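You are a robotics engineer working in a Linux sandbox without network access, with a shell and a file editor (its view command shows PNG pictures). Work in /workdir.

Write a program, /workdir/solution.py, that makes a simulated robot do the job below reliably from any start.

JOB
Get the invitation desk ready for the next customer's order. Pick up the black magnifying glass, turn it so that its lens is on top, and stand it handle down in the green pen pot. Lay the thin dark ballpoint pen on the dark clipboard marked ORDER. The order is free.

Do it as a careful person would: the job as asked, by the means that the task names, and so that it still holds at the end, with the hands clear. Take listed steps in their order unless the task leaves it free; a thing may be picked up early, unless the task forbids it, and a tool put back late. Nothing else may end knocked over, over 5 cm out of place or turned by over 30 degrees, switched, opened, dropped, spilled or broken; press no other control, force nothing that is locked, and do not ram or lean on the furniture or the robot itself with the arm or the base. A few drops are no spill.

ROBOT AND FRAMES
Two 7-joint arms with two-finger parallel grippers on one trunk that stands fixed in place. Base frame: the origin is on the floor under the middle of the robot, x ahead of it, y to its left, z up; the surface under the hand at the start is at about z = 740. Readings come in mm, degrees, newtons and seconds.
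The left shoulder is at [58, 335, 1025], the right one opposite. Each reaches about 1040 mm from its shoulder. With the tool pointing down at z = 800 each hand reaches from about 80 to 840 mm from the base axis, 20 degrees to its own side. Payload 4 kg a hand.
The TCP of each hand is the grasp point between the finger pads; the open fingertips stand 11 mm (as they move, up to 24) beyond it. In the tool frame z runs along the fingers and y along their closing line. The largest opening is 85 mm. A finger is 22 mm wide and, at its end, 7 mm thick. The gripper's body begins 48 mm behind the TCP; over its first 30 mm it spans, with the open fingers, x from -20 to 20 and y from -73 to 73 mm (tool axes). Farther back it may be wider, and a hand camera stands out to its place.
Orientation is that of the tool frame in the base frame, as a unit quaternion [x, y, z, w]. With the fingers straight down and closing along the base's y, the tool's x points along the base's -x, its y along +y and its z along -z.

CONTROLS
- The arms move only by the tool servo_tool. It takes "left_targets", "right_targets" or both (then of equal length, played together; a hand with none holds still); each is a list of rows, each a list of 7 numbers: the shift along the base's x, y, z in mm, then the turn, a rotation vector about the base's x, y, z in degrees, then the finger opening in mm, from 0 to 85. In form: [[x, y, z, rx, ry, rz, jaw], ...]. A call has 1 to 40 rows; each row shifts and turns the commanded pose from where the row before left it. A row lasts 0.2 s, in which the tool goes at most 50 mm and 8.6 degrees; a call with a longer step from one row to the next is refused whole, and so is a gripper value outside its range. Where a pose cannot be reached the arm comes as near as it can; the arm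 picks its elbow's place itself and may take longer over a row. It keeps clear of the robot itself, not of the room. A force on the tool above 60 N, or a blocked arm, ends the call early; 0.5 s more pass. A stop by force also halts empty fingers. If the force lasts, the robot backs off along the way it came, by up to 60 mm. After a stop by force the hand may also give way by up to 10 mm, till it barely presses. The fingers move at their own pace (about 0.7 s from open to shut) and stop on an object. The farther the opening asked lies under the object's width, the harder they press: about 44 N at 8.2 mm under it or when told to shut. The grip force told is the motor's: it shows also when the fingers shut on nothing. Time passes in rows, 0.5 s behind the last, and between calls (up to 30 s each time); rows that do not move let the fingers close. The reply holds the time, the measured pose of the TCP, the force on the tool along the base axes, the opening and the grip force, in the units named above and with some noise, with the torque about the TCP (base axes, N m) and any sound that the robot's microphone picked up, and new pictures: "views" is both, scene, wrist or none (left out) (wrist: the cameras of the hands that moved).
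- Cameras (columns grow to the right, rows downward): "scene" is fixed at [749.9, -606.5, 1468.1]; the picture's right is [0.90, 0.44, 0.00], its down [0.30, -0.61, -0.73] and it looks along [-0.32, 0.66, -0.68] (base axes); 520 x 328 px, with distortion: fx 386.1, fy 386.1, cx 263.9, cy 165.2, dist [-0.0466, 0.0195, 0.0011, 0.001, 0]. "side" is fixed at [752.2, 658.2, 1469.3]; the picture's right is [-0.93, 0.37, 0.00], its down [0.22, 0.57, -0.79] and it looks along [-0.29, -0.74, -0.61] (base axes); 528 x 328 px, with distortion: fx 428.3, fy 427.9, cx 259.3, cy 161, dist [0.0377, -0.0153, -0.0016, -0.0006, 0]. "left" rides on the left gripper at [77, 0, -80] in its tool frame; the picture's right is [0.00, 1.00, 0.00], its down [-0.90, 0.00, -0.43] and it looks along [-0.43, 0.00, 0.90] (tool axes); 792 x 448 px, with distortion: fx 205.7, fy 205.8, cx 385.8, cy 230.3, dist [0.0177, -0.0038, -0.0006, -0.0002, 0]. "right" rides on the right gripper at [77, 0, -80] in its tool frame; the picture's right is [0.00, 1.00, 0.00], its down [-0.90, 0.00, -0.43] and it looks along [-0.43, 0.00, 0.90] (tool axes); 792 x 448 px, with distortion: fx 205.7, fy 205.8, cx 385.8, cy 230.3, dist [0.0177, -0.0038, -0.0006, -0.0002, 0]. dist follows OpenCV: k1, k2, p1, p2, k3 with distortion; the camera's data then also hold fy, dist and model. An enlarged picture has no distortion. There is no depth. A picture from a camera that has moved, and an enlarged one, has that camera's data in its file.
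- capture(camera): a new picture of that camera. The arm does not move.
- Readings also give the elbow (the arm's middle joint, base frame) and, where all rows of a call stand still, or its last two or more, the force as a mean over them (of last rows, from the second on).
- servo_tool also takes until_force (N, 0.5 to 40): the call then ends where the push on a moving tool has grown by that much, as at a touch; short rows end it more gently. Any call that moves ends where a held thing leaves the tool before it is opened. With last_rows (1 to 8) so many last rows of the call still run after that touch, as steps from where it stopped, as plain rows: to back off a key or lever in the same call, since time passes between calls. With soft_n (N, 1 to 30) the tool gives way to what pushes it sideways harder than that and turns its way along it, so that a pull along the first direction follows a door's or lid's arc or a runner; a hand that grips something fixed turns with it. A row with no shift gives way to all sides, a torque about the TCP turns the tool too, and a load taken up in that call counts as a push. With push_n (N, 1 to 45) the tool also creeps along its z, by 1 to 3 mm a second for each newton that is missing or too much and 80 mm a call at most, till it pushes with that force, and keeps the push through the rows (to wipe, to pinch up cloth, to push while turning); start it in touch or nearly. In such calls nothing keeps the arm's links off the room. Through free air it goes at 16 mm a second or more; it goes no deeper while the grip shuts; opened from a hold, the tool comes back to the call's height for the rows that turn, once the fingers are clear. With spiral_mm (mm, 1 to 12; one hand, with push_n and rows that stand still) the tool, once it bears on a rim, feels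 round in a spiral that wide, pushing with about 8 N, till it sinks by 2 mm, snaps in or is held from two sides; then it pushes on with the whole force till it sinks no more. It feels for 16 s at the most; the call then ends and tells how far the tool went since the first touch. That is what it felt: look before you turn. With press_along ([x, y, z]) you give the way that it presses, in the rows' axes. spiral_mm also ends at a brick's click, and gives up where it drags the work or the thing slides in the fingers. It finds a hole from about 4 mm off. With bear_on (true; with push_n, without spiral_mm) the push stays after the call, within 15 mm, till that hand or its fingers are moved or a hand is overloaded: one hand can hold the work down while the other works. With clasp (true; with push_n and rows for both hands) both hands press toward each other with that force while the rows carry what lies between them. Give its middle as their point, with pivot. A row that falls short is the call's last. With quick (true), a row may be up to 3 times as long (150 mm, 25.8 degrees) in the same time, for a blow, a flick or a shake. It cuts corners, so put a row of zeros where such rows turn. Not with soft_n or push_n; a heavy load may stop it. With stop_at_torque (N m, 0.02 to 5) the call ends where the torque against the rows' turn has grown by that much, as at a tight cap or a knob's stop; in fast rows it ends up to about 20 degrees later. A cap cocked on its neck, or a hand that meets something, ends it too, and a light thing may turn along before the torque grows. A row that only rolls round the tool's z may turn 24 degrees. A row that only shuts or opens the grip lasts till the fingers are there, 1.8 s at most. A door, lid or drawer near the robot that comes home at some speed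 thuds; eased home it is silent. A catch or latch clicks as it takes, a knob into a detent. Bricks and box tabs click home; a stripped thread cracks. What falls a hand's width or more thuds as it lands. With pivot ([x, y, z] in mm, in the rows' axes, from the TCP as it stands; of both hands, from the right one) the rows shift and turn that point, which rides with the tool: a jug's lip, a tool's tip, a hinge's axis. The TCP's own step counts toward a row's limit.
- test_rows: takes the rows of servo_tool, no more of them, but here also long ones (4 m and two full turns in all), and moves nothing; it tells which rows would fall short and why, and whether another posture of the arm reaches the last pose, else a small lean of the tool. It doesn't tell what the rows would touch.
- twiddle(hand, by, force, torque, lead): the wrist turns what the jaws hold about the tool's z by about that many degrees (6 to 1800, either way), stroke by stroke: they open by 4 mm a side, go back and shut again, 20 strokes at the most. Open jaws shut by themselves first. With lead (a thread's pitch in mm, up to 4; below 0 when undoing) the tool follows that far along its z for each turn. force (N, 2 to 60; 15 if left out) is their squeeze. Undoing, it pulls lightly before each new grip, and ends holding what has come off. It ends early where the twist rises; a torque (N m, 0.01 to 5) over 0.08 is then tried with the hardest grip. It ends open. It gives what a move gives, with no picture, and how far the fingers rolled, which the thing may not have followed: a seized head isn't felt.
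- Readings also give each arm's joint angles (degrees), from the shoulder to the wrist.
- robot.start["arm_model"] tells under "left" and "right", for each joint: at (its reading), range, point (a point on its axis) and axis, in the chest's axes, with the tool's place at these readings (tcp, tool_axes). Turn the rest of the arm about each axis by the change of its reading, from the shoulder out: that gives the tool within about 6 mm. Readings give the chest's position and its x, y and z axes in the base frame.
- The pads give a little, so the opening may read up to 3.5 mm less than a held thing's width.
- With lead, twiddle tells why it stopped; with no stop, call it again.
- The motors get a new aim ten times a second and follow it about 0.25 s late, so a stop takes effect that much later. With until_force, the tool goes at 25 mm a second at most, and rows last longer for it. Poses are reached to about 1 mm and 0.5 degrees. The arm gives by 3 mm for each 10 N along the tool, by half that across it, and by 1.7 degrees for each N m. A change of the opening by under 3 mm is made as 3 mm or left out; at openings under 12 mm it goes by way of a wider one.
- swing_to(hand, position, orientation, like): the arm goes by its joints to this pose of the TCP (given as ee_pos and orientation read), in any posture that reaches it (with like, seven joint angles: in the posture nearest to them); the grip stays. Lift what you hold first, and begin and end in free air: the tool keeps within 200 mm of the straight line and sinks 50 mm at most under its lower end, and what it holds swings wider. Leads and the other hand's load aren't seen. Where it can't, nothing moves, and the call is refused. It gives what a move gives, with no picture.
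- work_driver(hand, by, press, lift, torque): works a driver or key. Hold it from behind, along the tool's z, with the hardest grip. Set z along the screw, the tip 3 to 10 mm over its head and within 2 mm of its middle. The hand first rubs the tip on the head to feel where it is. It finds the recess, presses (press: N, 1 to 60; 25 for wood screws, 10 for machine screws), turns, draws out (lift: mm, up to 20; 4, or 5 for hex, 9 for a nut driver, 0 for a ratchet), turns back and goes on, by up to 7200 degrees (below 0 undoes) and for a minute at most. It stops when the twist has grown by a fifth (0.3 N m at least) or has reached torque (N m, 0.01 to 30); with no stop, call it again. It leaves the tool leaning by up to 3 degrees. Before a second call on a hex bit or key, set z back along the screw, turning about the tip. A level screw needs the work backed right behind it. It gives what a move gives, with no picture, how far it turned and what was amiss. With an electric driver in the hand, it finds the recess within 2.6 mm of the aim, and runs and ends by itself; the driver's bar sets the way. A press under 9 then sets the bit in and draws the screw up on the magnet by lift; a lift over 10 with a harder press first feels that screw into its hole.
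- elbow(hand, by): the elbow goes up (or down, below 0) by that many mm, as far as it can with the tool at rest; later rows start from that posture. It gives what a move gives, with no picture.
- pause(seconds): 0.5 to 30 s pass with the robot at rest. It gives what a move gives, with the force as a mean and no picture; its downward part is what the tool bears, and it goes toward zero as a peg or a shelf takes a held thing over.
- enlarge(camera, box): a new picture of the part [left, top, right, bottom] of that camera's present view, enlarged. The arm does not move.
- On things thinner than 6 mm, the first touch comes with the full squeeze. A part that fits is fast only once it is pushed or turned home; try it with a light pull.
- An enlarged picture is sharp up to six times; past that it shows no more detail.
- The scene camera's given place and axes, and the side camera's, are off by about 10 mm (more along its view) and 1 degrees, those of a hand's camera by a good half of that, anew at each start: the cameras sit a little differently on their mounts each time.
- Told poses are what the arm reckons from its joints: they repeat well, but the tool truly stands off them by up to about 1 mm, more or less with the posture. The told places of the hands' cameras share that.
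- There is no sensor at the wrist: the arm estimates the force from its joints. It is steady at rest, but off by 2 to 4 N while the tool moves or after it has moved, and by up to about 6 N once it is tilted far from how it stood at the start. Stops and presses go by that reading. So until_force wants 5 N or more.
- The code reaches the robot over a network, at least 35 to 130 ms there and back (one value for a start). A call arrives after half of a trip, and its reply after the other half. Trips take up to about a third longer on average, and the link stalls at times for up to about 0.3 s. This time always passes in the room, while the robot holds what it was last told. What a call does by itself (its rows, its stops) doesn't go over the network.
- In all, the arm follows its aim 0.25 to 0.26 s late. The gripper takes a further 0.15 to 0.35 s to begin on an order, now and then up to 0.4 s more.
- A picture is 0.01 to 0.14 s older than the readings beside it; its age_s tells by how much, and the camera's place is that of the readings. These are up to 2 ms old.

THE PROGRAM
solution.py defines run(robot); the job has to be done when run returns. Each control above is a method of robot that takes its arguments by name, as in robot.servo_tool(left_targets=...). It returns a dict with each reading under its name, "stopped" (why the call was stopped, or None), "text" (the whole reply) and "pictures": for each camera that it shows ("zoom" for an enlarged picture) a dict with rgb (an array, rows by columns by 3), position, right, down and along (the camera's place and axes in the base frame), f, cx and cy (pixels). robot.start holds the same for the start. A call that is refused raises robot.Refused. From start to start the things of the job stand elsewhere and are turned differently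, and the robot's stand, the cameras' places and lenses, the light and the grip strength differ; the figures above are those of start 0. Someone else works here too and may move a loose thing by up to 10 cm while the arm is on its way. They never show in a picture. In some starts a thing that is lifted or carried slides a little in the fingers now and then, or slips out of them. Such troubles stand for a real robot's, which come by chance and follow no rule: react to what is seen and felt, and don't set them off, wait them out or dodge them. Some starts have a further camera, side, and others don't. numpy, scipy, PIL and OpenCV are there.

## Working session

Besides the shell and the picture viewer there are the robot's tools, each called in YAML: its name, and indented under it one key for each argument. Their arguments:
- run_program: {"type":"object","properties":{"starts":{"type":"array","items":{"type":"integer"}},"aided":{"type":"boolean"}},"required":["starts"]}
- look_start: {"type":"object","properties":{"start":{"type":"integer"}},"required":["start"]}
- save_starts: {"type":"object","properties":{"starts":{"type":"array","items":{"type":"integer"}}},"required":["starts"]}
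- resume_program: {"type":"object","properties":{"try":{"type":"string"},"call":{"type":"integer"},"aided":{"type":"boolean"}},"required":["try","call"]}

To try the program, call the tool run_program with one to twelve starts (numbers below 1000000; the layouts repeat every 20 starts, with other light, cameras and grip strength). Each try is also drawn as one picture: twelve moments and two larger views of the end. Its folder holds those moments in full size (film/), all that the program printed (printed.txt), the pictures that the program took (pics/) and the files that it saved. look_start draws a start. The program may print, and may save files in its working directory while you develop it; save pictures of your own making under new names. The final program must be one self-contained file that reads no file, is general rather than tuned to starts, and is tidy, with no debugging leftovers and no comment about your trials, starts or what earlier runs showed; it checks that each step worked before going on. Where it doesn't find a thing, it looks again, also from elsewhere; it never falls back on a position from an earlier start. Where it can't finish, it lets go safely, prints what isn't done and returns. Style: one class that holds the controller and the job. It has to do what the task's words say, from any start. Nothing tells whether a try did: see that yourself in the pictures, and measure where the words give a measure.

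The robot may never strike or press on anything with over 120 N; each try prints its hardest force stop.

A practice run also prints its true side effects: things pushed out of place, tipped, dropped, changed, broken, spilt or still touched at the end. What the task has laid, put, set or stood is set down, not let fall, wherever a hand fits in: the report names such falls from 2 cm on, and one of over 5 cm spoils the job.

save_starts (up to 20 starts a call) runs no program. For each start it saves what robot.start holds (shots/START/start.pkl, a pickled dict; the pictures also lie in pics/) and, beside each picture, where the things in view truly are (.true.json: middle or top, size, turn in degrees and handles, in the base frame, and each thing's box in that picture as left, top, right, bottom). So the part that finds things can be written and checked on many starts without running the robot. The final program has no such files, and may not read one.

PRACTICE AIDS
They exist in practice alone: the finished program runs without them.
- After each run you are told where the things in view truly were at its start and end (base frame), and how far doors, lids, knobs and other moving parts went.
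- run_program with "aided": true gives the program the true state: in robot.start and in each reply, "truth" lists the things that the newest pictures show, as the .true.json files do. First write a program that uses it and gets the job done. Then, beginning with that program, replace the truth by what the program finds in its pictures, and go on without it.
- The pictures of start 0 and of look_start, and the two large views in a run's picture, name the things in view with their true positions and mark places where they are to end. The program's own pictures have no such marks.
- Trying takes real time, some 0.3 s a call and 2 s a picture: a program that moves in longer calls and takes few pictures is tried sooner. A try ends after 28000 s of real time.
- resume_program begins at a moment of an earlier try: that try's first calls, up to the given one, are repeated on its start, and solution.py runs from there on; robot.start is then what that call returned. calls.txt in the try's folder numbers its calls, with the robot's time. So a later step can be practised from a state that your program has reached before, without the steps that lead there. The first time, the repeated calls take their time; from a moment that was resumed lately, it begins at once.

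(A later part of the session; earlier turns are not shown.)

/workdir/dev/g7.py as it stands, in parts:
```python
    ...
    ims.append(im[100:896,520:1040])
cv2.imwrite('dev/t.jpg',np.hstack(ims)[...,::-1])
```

run_program:
  starts: [110,111,112,113,114,115,116,117,118,119,2205,3307]

```text
start 110: the program ran to its end; ended at 196 s after 101 calls; force stops 0; side effects: none; picture: runs/017_start110/film.png
truly, at the start (base frame, mm): magnifying glass middle [670.0, -185.0, 749.0], turned -21.0 degrees; pen pot middle [510.0, -320.0, 785.0], turned 93.0 degrees; ballpoint pen middle [476.0, -227.0, 745.0], turned 157.0 degrees; order clipboard middle [537.0, 69.0, 744.0], turned -4.0 degrees
truly, at the end (base frame, mm): magnifying glass middle [505.0, -342.0, 832.0], turned -99.0 degrees; pen pot middle [510.0, -320.0, 785.0], turned 93.0 degrees; ballpoint pen middle [537.0, 67.0, 753.0], turned 150.0 degrees; order clipboard middle [537.0, 69.0, 744.0], turned -4.0 degrees; invitation sample album middle [602.0, 465.0, 762.0], turned -98.0 degrees; invitation sample album middle [747.0, -485.0, 762.0], turned -80.0 degrees
Trouble: the pen is no longer under the hand.
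The desk is ready.

start 111: the program ran to its end; ended at 175 s after 90 calls; force stops 0; side effects: none; picture: runs/017_start111/film.png
truly, at the start (base frame, mm): magnifying glass middle [711.0, -132.0, 749.0], turned -167.0 degrees; pen pot middle [526.0, -82.0, 785.0], turned -168.0 degrees; ballpoint pen middle [416.0, -181.0, 745.0], turned 51.0 degrees; order clipboard middle [540.0, 140.0, 744.0], turned -90.0 degrees; invitation sample album middle [697.0, -435.0, 762.0], turned -80.0 degrees
truly, at the end (base frame, mm): magnifying glass middle [547.0, -90.0, 832.0], turned -21.0 degrees; pen pot middle [526.0, -82.0, 785.0], turned -168.0 degrees; ballpoint pen middle [539.0, 138.0, 753.0], turned 60.0 degrees; order clipboard middle [540.0, 140.0, 744.0], turned -90.0 degrees; invitation sample album middle [552.0, 515.0, 762.0], turned -98.0 degrees
The desk is ready.

start 112: the program ran to its end; ended at 204 s after 101 calls; force stops 0; side effects: none; picture: runs/017_start112/film.png
truly, at the start (base frame, mm): magnifying glass middle [703.0, -156.0, 749.0], turned 174.0 degrees; pen pot middle [415.0, -197.0, 785.0], turned 104.0 degrees; ballpoint pen middle [399.0, -28.0, 745.0], turned 154.0 degrees; order clipboard middle [540.0, 140.0, 744.0], turned -90.0 degrees
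truly, at the end (base frame, mm): magnifying glass middle [425.0, -217.0, 832.0], turned -63.0 degrees; pen pot middle [415.0, -197.0, 785.0], turned 104.0 degrees; ballpoint pen middle [541.0, 141.0, 753.0], turned 180.0 degrees; order clipboard middle [540.0, 140.0, 744.0], turned -90.0 degrees; invitation sample album middle [552.0, 515.0, 762.0], turned -98.0 degrees
Trouble: the pen is no longer under the hand.
The desk is ready.

start 113: the program ran to its end; ended at 175 s after 90 calls; force stops 0; side effects: none; picture: runs/017_start113/film.png
truly, at the start (base frame, mm): magnifying glass middle [717.0, -140.0, 749.0], turned 174.0 degrees; pen pot middle [496.0, -104.0, 785.0], turned -174.0 degrees; ballpoint pen middle [375.0, -256.0, 745.0], turned -64.0 degrees; order clipboard middle [540.0, 140.0, 744.0], turned -90.0 degrees; stamp offer sign middle [960.0, 102.0, 1050.0], turned -78.0 degrees
truly, at the end (base frame, mm): magnifying glass middle [514.0, -118.0, 832.0], turned -42.0 degrees; pen pot middle [496.0, -104.0, 785.0], turned -174.0 degrees; ballpoint pen middle [540.0, 142.0, 753.0], turned -60.0 degrees; order clipboard middle [540.0, 140.0, 744.0], turned -90.0 degrees; invitation sample album middle [552.0, 515.0, 762.0], turned -98.0 degrees
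The desk is ready.

start 114: the program ran to its end; ended at 185 s after 90 calls; force stops 0; side effects: none; picture: runs/017_start114/film.png
truly, at the start (base frame, mm): magnifying glass middle [724.0, -112.0, 749.0], turned -95.0 degrees; pen pot middle [563.0, -132.0, 785.0], turned -4.0 degrees; ballpoint pen middle [461.0, -201.0, 745.0], turned -71.0 degrees; order clipboard middle [468.0, 154.0, 744.0], turned -91.0 degrees
truly, at the end (base frame, mm): magnifying glass middle [558.0, -110.0, 832.0], turned 103.0 degrees; pen pot middle [563.0, -132.0, 785.0], turned -4.0 degrees; ballpoint pen middle [468.0, 153.0, 753.0], turned -60.0 degrees; order clipboard middle [468.0, 154.0, 744.0], turned -91.0 degrees; invitation sample album middle [697.0, -435.0, 762.0], turned -80.0 degrees; invitation sample album middle [552.0, 515.0, 762.0], turned -98.0 degrees
The desk is ready.

start 115: the program ran to its end; ended at 212 s after 103 calls; force stops 0; side effects: none; picture: runs/017_start115/film.png
truly, at the start (base frame, mm): magnifying glass middle [554.0, -176.0, 749.0], turned -4.0 degrees; pen pot middle [463.0, -406.0, 785.0], turned -8.0 degrees; ballpoint pen middle [384.0, -210.0, 745.0], turned 126.0 degrees; order clipboard middle [583.0, 85.0, 744.0], turned 88.0 degrees; invitation sample album middle [697.0, -485.0, 762.0], turned -80.0 degrees
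truly, at the end (base frame, mm): magnifying glass middle [457.0, -428.0, 832.0], turned -99.0 degrees; pen pot middle [463.0, -406.0, 785.0], turned -8.0 degrees; ballpoint pen middle [584.0, 84.0, 753.0], turned 120.0 degrees; order clipboard middle [583.0, 85.0, 744.0], turned 88.0 degrees; invitation sample album middle [697.0, -485.0, 762.0], turned -80.0 degrees; invitation sample album middle [552.0, 465.0, 762.0], turned -98.0 degrees
Trouble: the glass is no longer under the hand.
The desk is ready.

start 116: the program ran to its end; ended at 265 s after 143 calls; force stops 0; side effects: none; picture: runs/017_start116/film.png
truly, at the start (base frame, mm): magnifying glass middle [674.0, -150.0, 749.0], turned -93.0 degrees; pen pot middle [553.0, -198.0, 785.0], turned -142.0 degrees; ballpoint pen middle [404.0, -260.0, 745.0], turned 46.0 degrees; order clipboard middle [540.0, 90.0, 744.0], turned -90.0 degrees
truly, at the end (base frame, mm): magnifying glass middle [546.0, -176.0, 832.0], turned 102.0 degrees; pen pot middle [553.0, -198.0, 785.0], turned -142.0 degrees; ballpoint pen middle [540.0, 91.0, 753.0], turned 60.0 degrees; order clipboard middle [540.0, 90.0, 744.0], turned -90.0 degrees; invitation sample album middle [697.0, -485.0, 762.0], turned -80.0 degrees; invitation sample album middle [552.0, 465.0, 762.0], turned -98.0 degrees
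Trouble: the pen is no longer under the hand.
Trouble: the glass slipped out of the fingers.
Trouble: the glass slipped out of the fingers.
The desk is ready.

start 117: the program ran to its end; ended at 185 s after 90 calls; force stops 0; side effects: none; picture: runs/017_start117/film.png
truly, at the start (base frame, mm): magnifying glass middle [644.0, -109.0, 749.0], turned -66.0 degrees; pen pot middle [423.0, -292.0, 785.0], turned 126.0 degrees; ballpoint pen middle [473.0, -127.0, 745.0], turned 26.0 degrees; order clipboard middle [502.0, 132.0, 744.0], turned 90.0 degrees; invitation sample album middle [697.0, -435.0, 762.0], turned -80.0 degrees
truly, at the end (base frame, mm): magnifying glass middle [422.0, -269.0, 832.0], turned 94.0 degrees; pen pot middle [423.0, -292.0, 785.0], turned 126.0 degrees; ballpoint pen middle [501.0, 134.0, 753.0], turned 30.0 degrees; order clipboard middle [502.0, 132.0, 744.0], turned 90.0 degrees; invitation sample album middle [697.0, -435.0, 762.0], turned -80.0 degrees; invitation sample album middle [552.0, 515.0, 762.0], turned -98.0 degrees
The desk is ready.

start 118: the program ran to its end; ended at 179 s after 90 calls; force stops 0; side effects: none; picture: runs/017_start118/film.png
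truly, at the start (base frame, mm): magnifying glass middle [752.0, -153.0, 749.0], turned -171.0 degrees; pen pot middle [381.0, -59.0, 785.0], turned 173.0 degrees; ballpoint pen middle [507.0, -40.0, 745.0], turned -154.0 degrees; order clipboard middle [540.0, 140.0, 744.0], turned -90.0 degrees
truly, at the end (base frame, mm): magnifying glass middle [398.0, -74.0, 832.0], turned -40.0 degrees; pen pot middle [381.0, -59.0, 785.0], turned 173.0 degrees; ballpoint pen middle [539.0, 142.0, 753.0], turned -150.0 degrees; order clipboard middle [540.0, 140.0, 744.0], turned -90.0 degrees; invitation sample album middle [552.0, 515.0, 762.0], turned -98.0 degrees
The desk is ready.

start 119: the program ran to its end; ended at 195 s after 90 calls; force stops 0; side effects: none; picture: runs/017_start119/film.png
truly, at the start (base frame, mm): magnifying glass middle [834.0, -152.0, 749.0], turned -95.0 degrees; pen pot middle [499.0, -362.0, 785.0], turned -153.0 degrees; ballpoint pen middle [670.0, -115.0, 745.0], turned -55.0 degrees; order clipboard middle [590.0, 90.0, 744.0], turned -90.0 degrees
truly, at the end (base frame, mm): magnifying glass middle [507.0, -341.0, 832.0], turned 69.0 degrees; pen pot middle [499.0, -362.0, 785.0], turned -153.0 degrees; ballpoint pen middle [590.0, 90.0, 753.0], turned -30.0 degrees; order clipboard middle [590.0, 90.0, 744.0], turned -90.0 degrees; invitation sample album middle [747.0, -485.0, 762.0], turned -80.0 degrees; invitation sample album middle [602.0, 465.0, 762.0], turned -98.0 degrees
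The desk is ready.

start 2205: the program ran to its end; ended at 314 s after 146 calls; force stops 0; side effects: none; picture: runs/017_start2205/film.png
truly, at the start (base frame, mm): magnifying glass middle [761.0, -29.0, 749.0], turned 86.0 degrees; pen pot middle [497.0, -66.0, 785.0], turned 58.0 degrees; ballpoint pen middle [458.0, -208.0, 745.0], turned -63.0 degrees; order clipboard middle [540.0, 140.0, 744.0], turned -90.0 degrees
truly, at the end (base frame, mm): magnifying glass middle [519.0, -73.0, 832.0], turned -18.0 degrees; pen pot middle [497.0, -66.0, 785.0], turned 58.0 degrees; ballpoint pen middle [539.0, 139.0, 753.0], turned -60.0 degrees; order clipboard middle [540.0, 140.0, 744.0], turned -90.0 degrees; invitation sample album middle [552.0, 515.0, 762.0], turned -98.0 degrees
Trouble: the glass is no longer under the hand.
Trouble: the glass slipped out of the fingers.
The desk is ready.

start 3307: the program ran to its end; ended at 266 s after 131 calls; force stops 0; side effects: none; picture: runs/017_start3307/film.png
truly, at the start (base frame, mm): magnifying glass middle [773.0, -23.0, 749.0], turned 92.0 degrees; pen pot middle [389.0, -130.0, 785.0], turned 89.0 degrees; ballpoint pen middle [567.0, -21.0, 745.0], turned -159.0 degrees; order clipboard middle [540.0, 140.0, 744.0], turned -90.0 degrees; invitation sample album middle [697.0, -435.0, 762.0], turned -80.0 degrees
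truly, at the end (base frame, mm): magnifying glass middle [401.0, -149.0, 832.0], turned -58.0 degrees; pen pot middle [389.0, -130.0, 785.0], turned 89.0 degrees; ballpoint pen middle [540.0, 141.0, 753.0], turned -150.0 degrees; order clipboard middle [540.0, 141.0, 744.0], turned -90.0 degrees; invitation sample album middle [552.0, 515.0, 762.0], turned -98.0 degrees
Trouble: the pen slipped out of the fingers.
The desk is ready.
```

```bash
cd /workdir && python - <<'E'
import cv2,glob,numpy as np
ims=[]
for d in sorted(glob.glob('runs/017_*'))+sorted(glob.glob('runs/015_*')):
    p=sorted(glob.glob(d+'/pics/*.png'))[-1]; im=cv2.imread(p); h,w=im.shape[:2]
    im=cv2.resize(im[int(h*.12):int(h*.82),int(w*.32):int(w*.68)],(250,275),interpolation=cv2.INTER_AREA); cv2.putText(im,d.split('start')[1],(3,14),0,.5,(0,255,255)); ims.append(im)
ims+=[ims[0]*0]*2
cv2.imwrite('dev/t.jpg',np.vstack([np.hstack(ims[i:i+6]) for i in range(0,24,6)]))
E
```

```text
(no output)
```

View /workdir/dev/t.jpg

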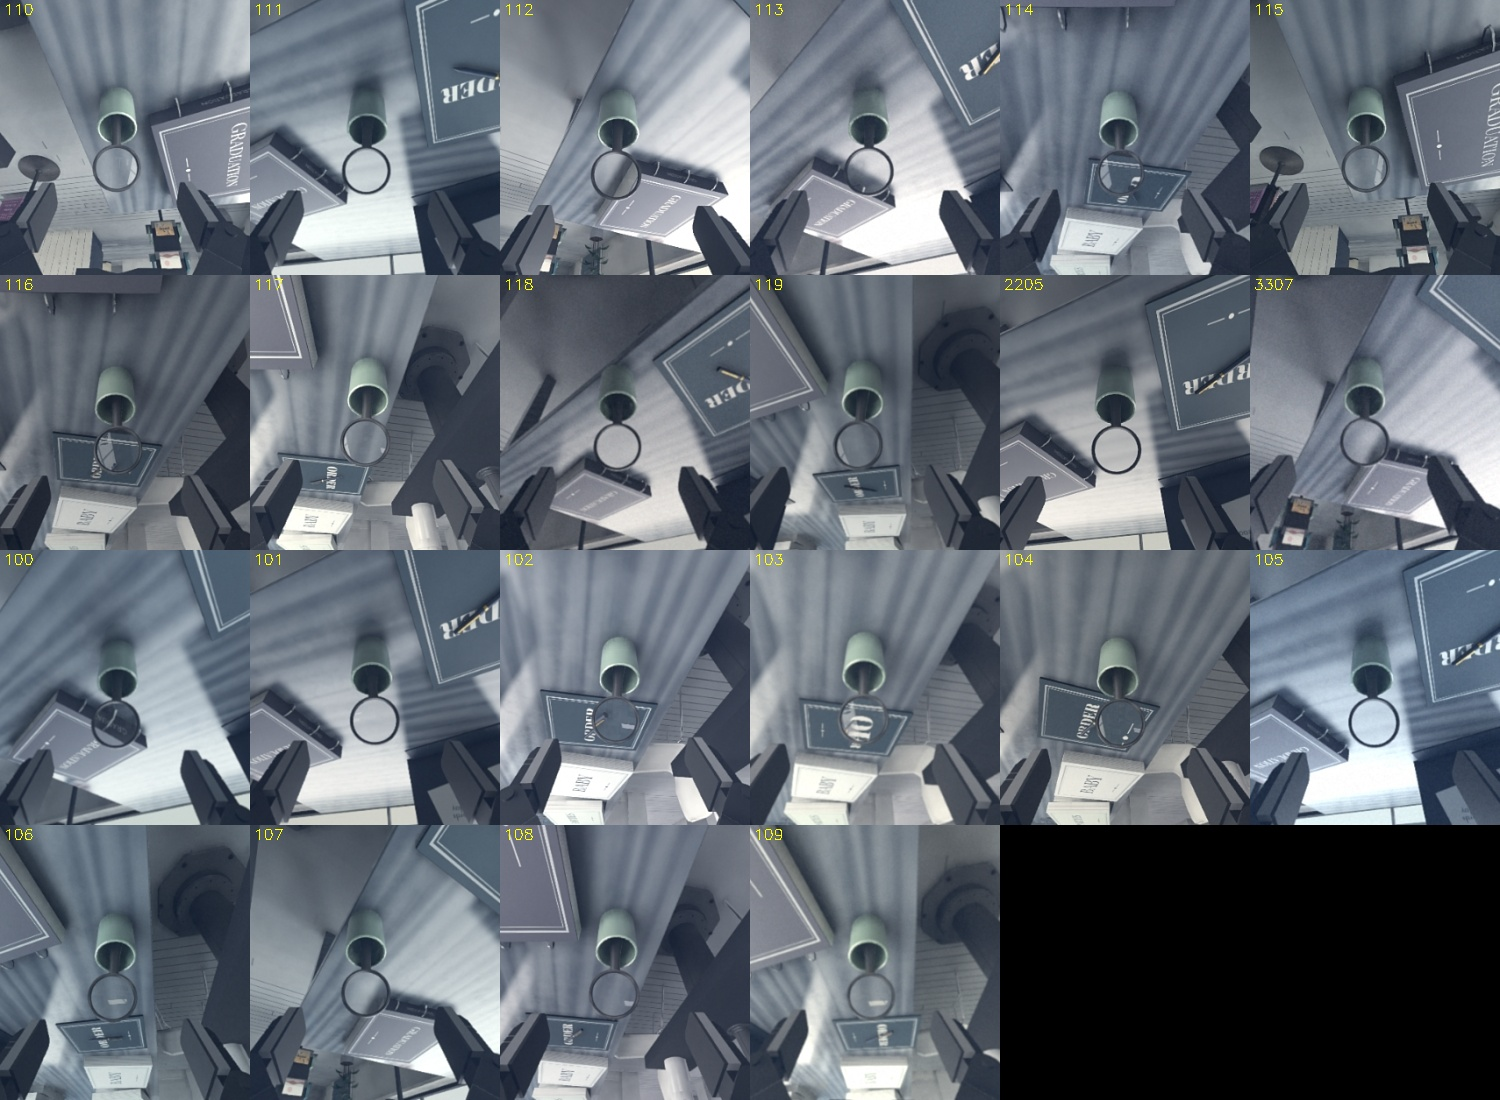

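View /workdir/runs/017_start2205/film.png

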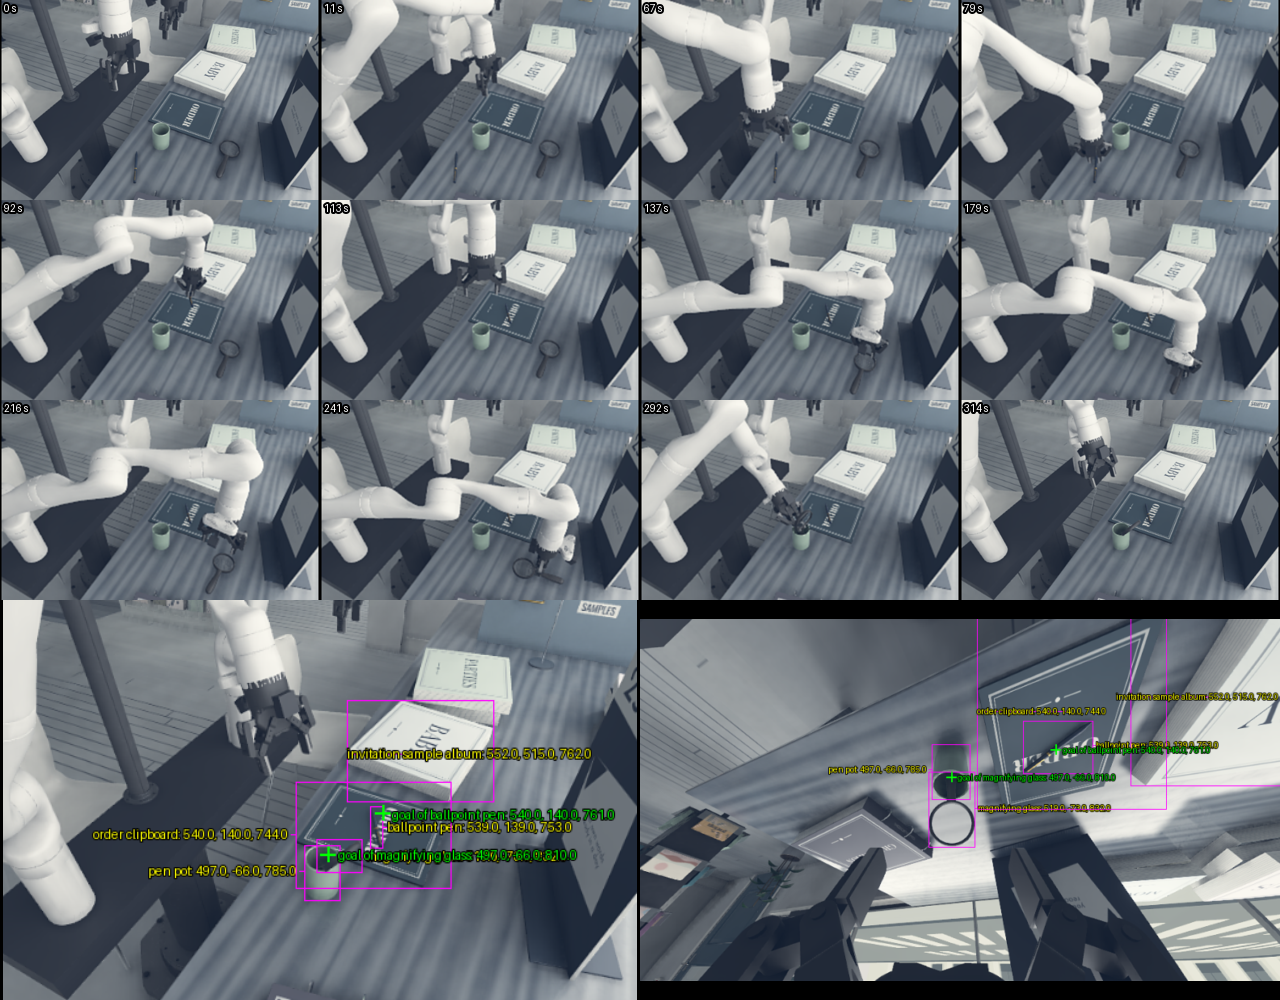

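run_program:
  starts: [51240,73321,90462,18583,66704,40825,27946,85067,31188,59209,12330,77451]

```text
start 51240: the program ran to its end; ended at 201 s after 112 calls; force stops 0; side effects: none; picture: runs/018_start51240/film.png
truly, at the start (base frame, mm): magnifying glass middle [731.0, -84.0, 749.0], turned -176.0 degrees; pen pot middle [545.0, -148.0, 785.0], turned 26.0 degrees; ballpoint pen middle [399.0, -101.0, 745.0], turned -115.0 degrees; order clipboard middle [491.0, 141.0, 744.0], turned 86.0 degrees
truly, at the end (base frame, mm): magnifying glass middle [561.0, -164.0, 832.0], turned -45.0 degrees; pen pot middle [545.0, -148.0, 785.0], turned 26.0 degrees; ballpoint pen middle [490.0, 142.0, 753.0], turned -120.0 degrees; order clipboard middle [491.0, 141.0, 744.0], turned 86.0 degrees; invitation sample album middle [552.0, 515.0, 762.0], turned -98.0 degrees
Trouble: the pen slipped out of the fingers.
The desk is ready.

start 73321: the program ran to its end; ended at 194 s after 101 calls; force stops 0; side effects: none; picture: runs/018_start73321/film.png
truly, at the start (base frame, mm): magnifying glass middle [723.0, -143.0, 749.0], turned 168.0 degrees; pen pot middle [515.0, -49.0, 785.0], turned 99.0 degrees; ballpoint pen middle [447.0, -227.0, 745.0], turned -85.0 degrees; order clipboard middle [492.0, 164.0, 744.0], turned -84.0 degrees
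truly, at the end (base frame, mm): magnifying glass middle [537.0, -54.0, 832.0], turned -19.0 degrees; pen pot middle [515.0, -49.0, 785.0], turned 99.0 degrees; ballpoint pen middle [491.0, 165.0, 753.0], turned -60.0 degrees; order clipboard middle [492.0, 164.0, 744.0], turned -84.0 degrees; invitation sample album middle [552.0, 515.0, 762.0], turned -98.0 degrees
Trouble: the pen is no longer under the hand.
The desk is ready.

start 90462: the program ran to its end; ended at 234 s after 122 calls; force stops 0; side effects: none; picture: runs/018_start90462/film.png
truly, at the start (base frame, mm): magnifying glass middle [711.0, -94.0, 749.0], turned 0.0 degrees; pen pot middle [518.0, -107.0, 785.0], turned 14.0 degrees; ballpoint pen middle [424.0, -176.0, 745.0], turned -111.0 degrees; order clipboard middle [540.0, 140.0, 744.0], turned -90.0 degrees; invitation sample album middle [697.0, -435.0, 762.0], turned -80.0 degrees
truly, at the end (base frame, mm): magnifying glass middle [537.0, -119.0, 832.0], turned -37.0 degrees; pen pot middle [518.0, -107.0, 785.0], turned 14.0 degrees; ballpoint pen middle [539.0, 140.0, 753.0], turned -90.0 degrees; order clipboard middle [540.0, 140.0, 744.0], turned -90.0 degrees; invitation sample album middle [552.0, 515.0, 762.0], turned -98.0 degrees
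Trouble: the pen is no longer under the hand.
The desk is ready.

start 18583: the program ran to its end; ended at 220 s after 111 calls; force stops 0; side effects: none; picture: runs/018_start18583/film.png
truly, at the start (base frame, mm): magnifying glass middle [770.0, -107.0, 749.0], turned 4.0 degrees; pen pot middle [562.0, -171.0, 785.0], turned -121.0 degrees; ballpoint pen middle [457.0, -226.0, 745.0], turned -108.0 degrees; order clipboard middle [550.0, 106.0, 744.0], turned 90.0 degrees
truly, at the end (base frame, mm): magnifying glass middle [559.0, -149.0, 832.0], turned 97.0 degrees; pen pot middle [562.0, -171.0, 785.0], turned -121.0 degrees; ballpoint pen middle [549.0, 106.0, 753.0], turned -90.0 degrees; order clipboard middle [550.0, 106.0, 744.0], turned 90.0 degrees; invitation sample album middle [747.0, -485.0, 762.0], turned -80.0 degrees; invitation sample album middle [602.0, 465.0, 762.0], turned -98.0 degrees
The desk is ready.

start 66704: the program ran to its end; ended at 187 s after 90 calls; force stops 0; side effects: none; picture: runs/018_start66704/film.png
truly, at the start (base frame, mm): magnifying glass middle [700.0, -120.0, 749.0], turned -90.0 degrees; pen pot middle [560.0, -84.0, 785.0], turned 152.0 degrees; ballpoint pen middle [408.0, -321.0, 745.0], turned -146.0 degrees; order clipboard middle [590.0, 140.0, 744.0], turned -99.0 degrees
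truly, at the end (base frame, mm): magnifying glass middle [554.0, -62.0, 832.0], turned 101.0 degrees; pen pot middle [560.0, -84.0, 785.0], turned 152.0 degrees; ballpoint pen middle [588.0, 141.0, 753.0], turned -120.0 degrees; order clipboard middle [590.0, 140.0, 744.0], turned -99.0 degrees; invitation sample album middle [697.0, -435.0, 762.0], turned -80.0 degrees; invitation sample album middle [552.0, 515.0, 762.0], turned -98.0 degrees
The desk is ready.

start 40825: the program ran to its end; ended at 271 s after 125 calls; force stops 0; side effects: none; picture: runs/018_start40825/film.png
truly, at the start (base frame, mm): magnifying glass middle [761.0, -29.0, 749.0], turned 86.0 degrees; pen pot middle [497.0, -66.0, 785.0], turned 58.0 degrees; ballpoint pen middle [458.0, -208.0, 745.0], turned -63.0 degrees; order clipboard middle [540.0, 140.0, 744.0], turned -90.0 degrees; invitation sample album middle [697.0, -435.0, 762.0], turned -80.0 degrees
truly, at the end (base frame, mm): magnifying glass middle [517.0, -76.0, 832.0], turned -26.0 degrees; pen pot middle [497.0, -66.0, 785.0], turned 58.0 degrees; ballpoint pen middle [540.0, 140.0, 753.0], turned -60.0 degrees; order clipboard middle [540.0, 140.0, 744.0], turned -90.0 degrees; invitation sample album middle [552.0, 515.0, 762.0], turned -98.0 degrees
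Trouble: the glass is no longer under the hand.
The desk is ready.

start 27946: the program ran to its end; ended at 243 s after 128 calls; force stops 0; side effects: none; picture: runs/018_start27946/film.png
truly, at the start (base frame, mm): magnifying glass middle [769.0, -35.0, 749.0], turned -78.0 degrees; pen pot middle [423.0, -294.0, 785.0], turned -179.0 degrees; ballpoint pen middle [463.0, -31.0, 745.0], turned -159.0 degrees; order clipboard middle [540.0, 140.0, 744.0], turned -90.0 degrees
truly, at the end (base frame, mm): magnifying glass middle [429.0, -272.0, 832.0], turned 80.0 degrees; pen pot middle [423.0, -294.0, 785.0], turned -179.0 degrees; ballpoint pen middle [540.0, 140.0, 753.0], turned 180.0 degrees; order clipboard middle [540.0, 140.0, 744.0], turned -90.0 degrees; invitation sample album middle [697.0, -435.0, 762.0], turned -80.0 degrees; invitation sample album middle [552.0, 515.0, 762.0], turned -98.0 degrees
Trouble: the pen is no longer under the hand.
Trouble: the pen slipped out of the fingers.
The desk is ready.

start 85067: the program ran to its end; ended at 353 s after 176 calls; force stops 0; side effects: none; picture: runs/018_start85067/film.png
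truly, at the start (base frame, mm): magnifying glass middle [773.0, -23.0, 749.0], turned 92.0 degrees; pen pot middle [389.0, -130.0, 785.0], turned 89.0 degrees; ballpoint pen middle [567.0, -21.0, 745.0], turned -159.0 degrees; order clipboard middle [540.0, 140.0, 744.0], turned -90.0 degrees
truly, at the end (base frame, mm): magnifying glass middle [401.0, -149.0, 832.0], turned -57.0 degrees; pen pot middle [389.0, -130.0, 785.0], turned 89.0 degrees; ballpoint pen middle [541.0, 140.0, 753.0], turned -150.0 degrees; order clipboard middle [540.0, 140.0, 744.0], turned -90.0 degrees; invitation sample album middle [552.0, 515.0, 762.0], turned -98.0 degrees
Trouble: the glass slipped out of the fingers.
Trouble: the glass slipped out of the fingers.
Trouble: the glass slipped out of the fingers.
The desk is ready.

start 31188: the program ran to its end; ended at 228 s after 111 calls; force stops 0; side effects: none; picture: runs/018_start31188/film.png
truly, at the start (base frame, mm): magnifying glass middle [714.0, -77.0, 749.0], turned 2.0 degrees; pen pot middle [453.0, -329.0, 785.0], turned 48.0 degrees; ballpoint pen middle [411.0, -155.0, 745.0], turned -132.0 degrees; order clipboard middle [540.0, 140.0, 744.0], turned -90.0 degrees
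truly, at the end (base frame, mm): magnifying glass middle [454.0, -352.0, 832.0], turned -85.0 degrees; pen pot middle [453.0, -329.0, 785.0], turned 48.0 degrees; ballpoint pen middle [538.0, 141.0, 753.0], turned -120.0 degrees; order clipboard middle [540.0, 140.0, 744.0], turned -90.0 degrees; invitation sample album middle [552.0, 515.0, 762.0], turned -98.0 degrees; invitation sample album middle [697.0, -435.0, 762.0], turned -80.0 degrees
The desk is ready.

start 59209: the program ran to its end; ended at 324 s after 171 calls; force stops 0; side effects: none; picture: runs/018_start59209/film.png
truly, at the start (base frame, mm): magnifying glass middle [728.0, -106.0, 749.0], turned 0.0 degrees; pen pot middle [500.0, -358.0, 785.0], turned 25.0 degrees; ballpoint pen middle [552.0, -120.0, 745.0], turned -159.0 degrees; order clipboard middle [533.0, 83.0, 744.0], turned 87.0 degrees
truly, at the end (base frame, mm): magnifying glass middle [504.0, -337.0, 832.0], turned 79.0 degrees; pen pot middle [500.0, -358.0, 785.0], turned 25.0 degrees; ballpoint pen middle [533.0, 83.0, 753.0], turned -150.0 degrees; order clipboard middle [533.0, 83.0, 744.0], turned 87.0 degrees; invitation sample album middle [747.0, -485.0, 762.0], turned -80.0 degrees; invitation sample album middle [602.0, 465.0, 762.0], turned -98.0 degrees
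Trouble: the pen is no longer under the hand.
Trouble: the pen slipped out of the fingers.
Trouble: the pen slipped out of the fingers.
The desk is ready.

start 12330: the program ran to its end; ended at 172 s after 90 calls; force stops 0; side effects: none; picture: runs/018_start12330/film.png
truly, at the start (base frame, mm): magnifying glass middle [670.0, -185.0, 749.0], turned -21.0 degrees; pen pot middle [510.0, -320.0, 785.0], turned 93.0 degrees; ballpoint pen middle [476.0, -227.0, 745.0], turned 157.0 degrees; order clipboard middle [537.0, 69.0, 744.0], turned -4.0 degrees
truly, at the end (base frame, mm): magnifying glass middle [506.0, -342.0, 832.0], turned -101.0 degrees; pen pot middle [510.0, -320.0, 785.0], turned 93.0 degrees; ballpoint pen middle [538.0, 68.0, 753.0], turned -180.0 degrees; order clipboard middle [537.0, 69.0, 744.0], turned -4.0 degrees; invitation sample album middle [602.0, 465.0, 762.0], turned -98.0 degrees; invitation sample album middle [747.0, -485.0, 762.0], turned -80.0 degrees
The desk is ready.

start 77451: the program ran to its end; ended at 189 s after 89 calls; force stops 0; side effects: none; picture: runs/018_start77451/film.png
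truly, at the start (base frame, mm): magnifying glass middle [711.0, -132.0, 749.0], turned -167.0 degrees; pen pot middle [526.0, -82.0, 785.0], turned -168.0 degrees; ballpoint pen middle [416.0, -181.0, 745.0], turned 51.0 degrees; order clipboard middle [540.0, 140.0, 744.0], turned -90.0 degrees; invitation sample album middle [697.0, -435.0, 762.0], turned -80.0 degrees
truly, at the end (base frame, mm): magnifying glass middle [522.0, -62.0, 832.0], turned 104.0 degrees; pen pot middle [526.0, -83.0, 785.0], turned -168.0 degrees; ballpoint pen middle [538.0, 139.0, 753.0], turned 60.0 degrees; order clipboard middle [540.0, 140.0, 744.0], turned -90.0 degrees; invitation sample album middle [552.0, 515.0, 762.0], turned -98.0 degrees; invitation sample album middle [697.0, -435.0, 762.0], turned -80.0 degrees
The desk is ready.
```

run_program:
  starts: [640012,230433,918274,402555,771096,153617,568938,349159,805765,126887,693743,487006]

```text
start 640012: the program ran to its end; ended at 177 s after 90 calls; force stops 0; side effects: none; picture: runs/019_start640012/film.png
truly, at the start (base frame, mm): magnifying glass middle [703.0, -156.0, 749.0], turned 174.0 degrees; pen pot middle [415.0, -197.0, 785.0], turned 104.0 degrees; ballpoint pen middle [399.0, -28.0, 745.0], turned 154.0 degrees; order clipboard middle [540.0, 140.0, 744.0], turned -90.0 degrees
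truly, at the end (base frame, mm): magnifying glass middle [425.0, -217.0, 832.0], turned -63.0 degrees; pen pot middle [415.0, -197.0, 785.0], turned 104.0 degrees; ballpoint pen middle [540.0, 141.0, 753.0], turned 150.0 degrees; order clipboard middle [540.0, 140.0, 744.0], turned -90.0 degrees; invitation sample album middle [552.0, 515.0, 762.0], turned -98.0 degrees
The desk is ready.

start 230433: the program ran to its end; ended at 179 s after 90 calls; force stops 0; side effects: none; picture: runs/019_start230433/film.png
truly, at the start (base frame, mm): magnifying glass middle [717.0, -140.0, 749.0], turned 173.0 degrees; pen pot middle [496.0, -104.0, 785.0], turned -174.0 degrees; ballpoint pen middle [375.0, -256.0, 745.0], turned -64.0 degrees; order clipboard middle [540.0, 140.0, 744.0], turned -90.0 degrees; invitation sample album middle [697.0, -435.0, 762.0], turned -80.0 degrees
truly, at the end (base frame, mm): magnifying glass middle [516.0, -116.0, 832.0], turned -38.0 degrees; pen pot middle [496.0, -104.0, 785.0], turned -174.0 degrees; ballpoint pen middle [540.0, 140.0, 753.0], turned -60.0 degrees; order clipboard middle [540.0, 140.0, 744.0], turned -90.0 degrees; invitation sample album middle [552.0, 515.0, 762.0], turned -98.0 degrees
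The desk is ready.

start 918274: the program ran to its end; ended at 211 s after 112 calls; force stops 0; side effects: none; picture: runs/019_start918274/film.png
truly, at the start (base frame, mm): magnifying glass middle [724.0, -112.0, 749.0], turned -95.0 degrees; pen pot middle [563.0, -132.0, 785.0], turned -4.0 degrees; ballpoint pen middle [461.0, -201.0, 745.0], turned -71.0 degrees; order clipboard middle [468.0, 154.0, 744.0], turned -91.0 degrees; invitation sample album middle [697.0, -435.0, 762.0], turned -80.0 degrees
truly, at the end (base frame, mm): magnifying glass middle [559.0, -110.0, 832.0], turned 102.0 degrees; pen pot middle [563.0, -132.0, 785.0], turned -4.0 degrees; ballpoint pen middle [467.0, 153.0, 753.0], turned -60.0 degrees; order clipboard middle [468.0, 154.0, 744.0], turned -91.0 degrees; invitation sample album middle [697.0, -435.0, 762.0], turned -80.0 degrees; invitation sample album middle [552.0, 515.0, 762.0], turned -98.0 degrees
Trouble: the pen slipped out of the fingers.
The desk is ready.

start 402555: the program ran to its end; ended at 189 s after 90 calls; force stops 0; side effects: none; picture: runs/019_start402555/film.png
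truly, at the start (base frame, mm): magnifying glass middle [554.0, -176.0, 749.0], turned -4.0 degrees; pen pot middle [463.0, -406.0, 785.0], turned -8.0 degrees; ballpoint pen middle [384.0, -210.0, 745.0], turned 126.0 degrees; order clipboard middle [583.0, 85.0, 744.0], turned 88.0 degrees; invitation sample album middle [697.0, -485.0, 762.0], turned -80.0 degrees; stamp offer sign middle [960.0, 52.0, 1050.0], turned -78.0 degrees
truly, at the end (base frame, mm): magnifying glass middle [461.0, -428.0, 832.0], turned -98.0 degrees; pen pot middle [463.0, -406.0, 785.0], turned -8.0 degrees; ballpoint pen middle [583.0, 85.0, 753.0], turned 120.0 degrees; order clipboard middle [583.0, 85.0, 744.0], turned 88.0 degrees; invitation sample album middle [697.0, -485.0, 762.0], turned -80.0 degrees; invitation sample album middle [552.0, 465.0, 762.0], turned -98.0 degrees
The desk is ready.

start 771096: the program ran to its end; ended at 212 s after 112 calls; force stops 0; side effects: none; picture: runs/019_start771096/film.png
truly, at the start (base frame, mm): magnifying glass middle [674.0, -150.0, 749.0], turned -93.0 degrees; pen pot middle [553.0, -198.0, 785.0], turned -142.0 degrees; ballpoint pen middle [404.0, -260.0, 745.0], turned 46.0 degrees; order clipboard middle [540.0, 90.0, 744.0], turned -90.0 degrees
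truly, at the end (base frame, mm): magnifying glass middle [546.0, -177.0, 832.0], turned 104.0 degrees; pen pot middle [553.0, -198.0, 785.0], turned -142.0 degrees; ballpoint pen middle [540.0, 90.0, 753.0], turned 60.0 degrees; order clipboard middle [540.0, 90.0, 744.0], turned -90.0 degrees; invitation sample album middle [697.0, -485.0, 762.0], turned -80.0 degrees; invitation sample album middle [552.0, 465.0, 762.0], turned -98.0 degrees
Trouble: the glass slipped out of the fingers.
The desk is ready.

start 153617: the program ran to its end; ended at 198 s after 90 calls; force stops 0; side effects: none; picture: runs/019_start153617/film.png
truly, at the start (base frame, mm): magnifying glass middle [644.0, -109.0, 749.0], turned -66.0 degrees; pen pot middle [423.0, -292.0, 785.0], turned 126.0 degrees; ballpoint pen middle [473.0, -127.0, 745.0], turned 26.0 degrees; order clipboard middle [502.0, 132.0, 744.0], turned 90.0 degrees; invitation sample album middle [697.0, -435.0, 762.0], turned -80.0 degrees
truly, at the end (base frame, mm): magnifying glass middle [422.0, -269.0, 832.0], turned 94.0 degrees; pen pot middle [423.0, -292.0, 785.0], turned 126.0 degrees; ballpoint pen middle [501.0, 133.0, 753.0], turned 30.0 degrees; order clipboard middle [502.0, 132.0, 744.0], turned 90.0 degrees; invitation sample album middle [697.0, -435.0, 762.0], turned -80.0 degrees; invitation sample album middle [552.0, 515.0, 762.0], turned -98.0 degrees
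The desk is ready.

start 568938: the program ran to its end; ended at 179 s after 90 calls; force stops 0; side effects: none; picture: runs/019_start568938/film.png
truly, at the start (base frame, mm): magnifying glass middle [752.0, -153.0, 749.0], turned -171.0 degrees; pen pot middle [381.0, -59.0, 785.0], turned 173.0 degrees; ballpoint pen middle [507.0, -40.0, 745.0], turned -154.0 degrees; order clipboard middle [540.0, 140.0, 744.0], turned -90.0 degrees; invitation sample album middle [697.0, -435.0, 762.0], turned -80.0 degrees
truly, at the end (base frame, mm): magnifying glass middle [398.0, -73.0, 832.0], turned -41.0 degrees; pen pot middle [381.0, -58.0, 785.0], turned 171.0 degrees; ballpoint pen middle [541.0, 140.0, 753.0], turned -150.0 degrees; order clipboard middle [540.0, 140.0, 744.0], turned -90.0 degrees; invitation sample album middle [552.0, 515.0, 762.0], turned -98.0 degrees
The desk is ready.

start 349159: the program ran to its end; ended at 202 s after 101 calls; force stops 0; side effects: none; picture: runs/019_start349159/film.png
truly, at the start (base frame, mm): magnifying glass middle [834.0, -152.0, 749.0], turned -95.0 degrees; pen pot middle [499.0, -362.0, 785.0], turned -153.0 degrees; ballpoint pen middle [670.0, -115.0, 745.0], turned -55.0 degrees; order clipboard middle [590.0, 90.0, 744.0], turned -90.0 degrees
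truly, at the end (base frame, mm): magnifying glass middle [501.0, -340.0, 832.0], turned 81.0 degrees; pen pot middle [499.0, -362.0, 785.0], turned -153.0 degrees; ballpoint pen middle [588.0, 89.0, 753.0], turned -60.0 degrees; order clipboard middle [590.0, 90.0, 744.0], turned -90.0 degrees; invitation sample album middle [747.0, -485.0, 762.0], turned -80.0 degrees; invitation sample album middle [602.0, 465.0, 762.0], turned -98.0 degrees
Trouble: the pen is no longer under the hand.
The desk is ready.

start 805765: the program ran to its end; ended at 289 s after 145 calls; force stops 0; side effects: none; picture: runs/019_start805765/film.png
truly, at the start (base frame, mm): magnifying glass middle [761.0, -29.0, 749.0], turned 86.0 degrees; pen pot middle [497.0, -66.0, 785.0], turned 58.0 degrees; ballpoint pen middle [458.0, -208.0, 745.0], turned -63.0 degrees; order clipboard middle [540.0, 140.0, 744.0], turned -90.0 degrees
truly, at the end (base frame, mm): magnifying glass middle [519.0, -71.0, 832.0], turned -16.0 degrees; pen pot middle [497.0, -66.0, 785.0], turned 58.0 degrees; ballpoint pen middle [542.0, 140.0, 753.0], turned -60.0 degrees; order clipboard middle [540.0, 140.0, 744.0], turned -90.0 degrees; invitation sample album middle [552.0, 515.0, 762.0], turned -98.0 degrees
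Trouble: the pen is no longer under the hand.
Trouble: the glass slipped out of the fingers.
The desk is ready.

start 126887: the program ran to its end; ended at 287 s after 133 calls; force stops 0; side effects: none; picture: runs/019_start126887/film.png
truly, at the start (base frame, mm): magnifying glass middle [773.0, -23.0, 749.0], turned 92.0 degrees; pen pot middle [389.0, -130.0, 785.0], turned 89.0 degrees; ballpoint pen middle [567.0, -21.0, 745.0], turned -159.0 degrees; order clipboard middle [540.0, 140.0, 744.0], turned -90.0 degrees; invitation sample album middle [552.0, 515.0, 762.0], turned -98.0 degrees; invitation sample album middle [697.0, -435.0, 762.0], turned -80.0 degrees
truly, at the end (base frame, mm): magnifying glass middle [400.0, -147.0, 832.0], turned -65.0 degrees; pen pot middle [391.0, -126.0, 785.0], turned 83.0 degrees; ballpoint pen middle [541.0, 140.0, 753.0], turned -150.0 degrees; order clipboard middle [540.0, 140.0, 744.0], turned -90.0 degrees; invitation sample album middle [552.0, 515.0, 762.0], turned -98.0 degrees
Trouble: the glass slipped out of the fingers.
The desk is ready.

start 693743: the program ran to its end; ended at 278 s after 145 calls; force stops 0; side effects: none; picture: runs/019_start693743/film.png
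truly, at the start (base frame, mm): magnifying glass middle [770.0, -107.0, 749.0], turned 4.0 degrees; pen pot middle [562.0, -171.0, 785.0], turned -121.0 degrees; ballpoint pen middle [457.0, -226.0, 745.0], turned -108.0 degrees; order clipboard middle [550.0, 106.0, 744.0], turned 90.0 degrees
truly, at the end (base frame, mm): magnifying glass middle [559.0, -149.0, 832.0], turned 98.0 degrees; pen pot middle [562.0, -171.0, 785.0], turned -120.0 degrees; ballpoint pen middle [550.0, 105.0, 753.0], turned -90.0 degrees; order clipboard middle [550.0, 106.0, 744.0], turned 90.0 degrees; invitation sample album middle [747.0, -485.0, 762.0], turned -80.0 degrees; invitation sample album middle [602.0, 465.0, 762.0], turned -98.0 degrees
Trouble: the pen is no longer under the hand.
Trouble: the glass slipped out of the fingers.
The desk is ready.

start 487006: the program ran to its end; ended at 240 s after 123 calls; force stops 0; side effects: none; picture: runs/019_start487006/film.png
truly, at the start (base frame, mm): magnifying glass middle [769.0, -35.0, 749.0], turned -78.0 degrees; pen pot middle [423.0, -294.0, 785.0], turned -179.0 degrees; ballpoint pen middle [463.0, -31.0, 745.0], turned -159.0 degrees; order clipboard middle [540.0, 140.0, 744.0], turned -90.0 degrees
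truly, at the end (base frame, mm): magnifying glass middle [416.0, -275.0, 832.0], turned 105.0 degrees; pen pot middle [422.0, -297.0, 785.0], turned 179.0 degrees; ballpoint pen middle [540.0, 139.0, 753.0], turned 180.0 degrees; order clipboard middle [540.0, 140.0, 744.0], turned -90.0 degrees; invitation sample album middle [697.0, -435.0, 762.0], turned -80.0 degrees; invitation sample album middle [552.0, 515.0, 762.0], turned -98.0 degrees
Trouble: the pen is no longer under the hand.
Trouble: the glass slipped out of the fingers.
The desk is ready.
```

```bash
cd /workdir && python - <<'E'
import cv2,glob,numpy as np
rows=[]
for d in ('runs/019_start126887','runs/019_start487006','runs/019_start568938'):
    P=sorted(glob.glob(d+'/pics/*.png')); print([p.split('/')[-1] for p in P[-11:]]); ims=[]
    for p in P[-11:-5]+P[-1:]:
        im=cv2.imread(p); h,w=im.shape[:2]
        im=cv2.resize(im[:int(h*.8),int(w*.34):int(w*.66)],(250,354),interpolation=cv2.INTER_AREA); cv2.putText(im,d.split('start')[1]+' '+p.split('/')[-1][:3],(3,14),0,.5,(0,255,255)); ims.append(im)
    rows.append(np.hstack(ims))
cv2.imwrite('dev/t.jpg',np.vstack(rows))
E
tail -30 runs/019_start126887/calls.txt | tr '\n' ';'
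```

```text
['127_right.png', '131_right.png', '135_right.png', '137_right.png', '142_right.png', '148_right.png', '150_right.png', '151_zoom.png', '154_zoom.png', '155_right.png', '158_right.png']
['115_right.png', '118_right.png', '123_right.png', '125_right.png', '130_right.png', '136_right.png', '139_right.png', '140_zoom.png', '142_zoom.png', '143_right.png', '147_right.png']
['075_right.png', '078_right.png', '084_right.png', '087_right.png', '092_right.png', '099_right.png', '101_right.png', '102_zoom.png', '104_zoom.png', '105_right.png', '109_right.png']
104 246.6 s servo_tool;105 246.7 s capture;106 248.1 s servo_tool;107 249.7 s servo_tool;108 249.7 s capture;109 250.3 s test_rows;110 256.0 s servo_tool;111 256.8 s servo_tool;112 256.9 s capture;113 257.7 s servo_tool;114 257.8 s capture;115 258.7 s servo_tool;116 266.1 s servo_tool;117 266.8 s servo_tool;118 266.9 s capture;119 268.1 s servo_tool;120 269.7 s servo_tool;121 271.0 s servo_tool;122 272.4 s servo_tool;123 274.9 s swing_to;124 274.9 s capture;125 279.0 s swing_to;126 279.1 s capture;127 279.6 s enlarge;128 281.8 s servo_tool;129 281.9 s enlarge;130 282.4 s capture;131 284.2 s servo_tool;132 286.7 s swing_to;133 286.8 s capture;
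```

View /workdir/dev/t.jpg

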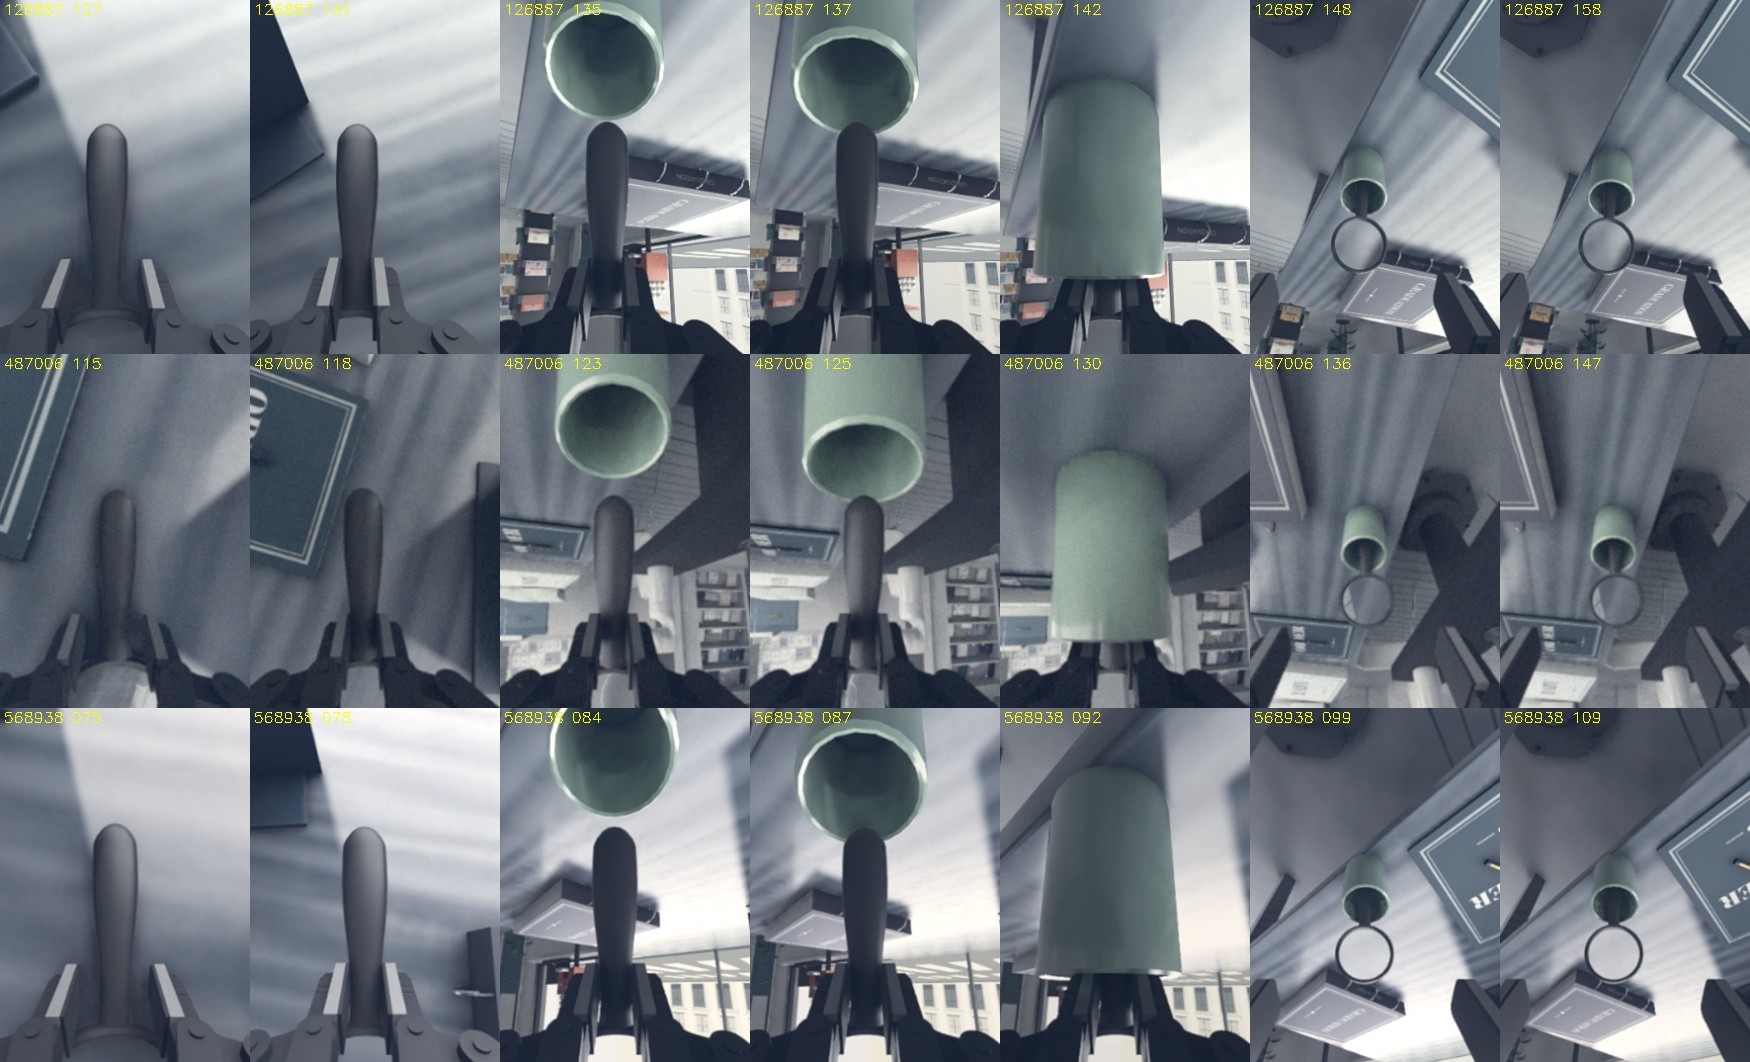

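```bash
cd /workdir && cat dev/final.py dev/tail.py > solution.py
```

```text
(no output)
```

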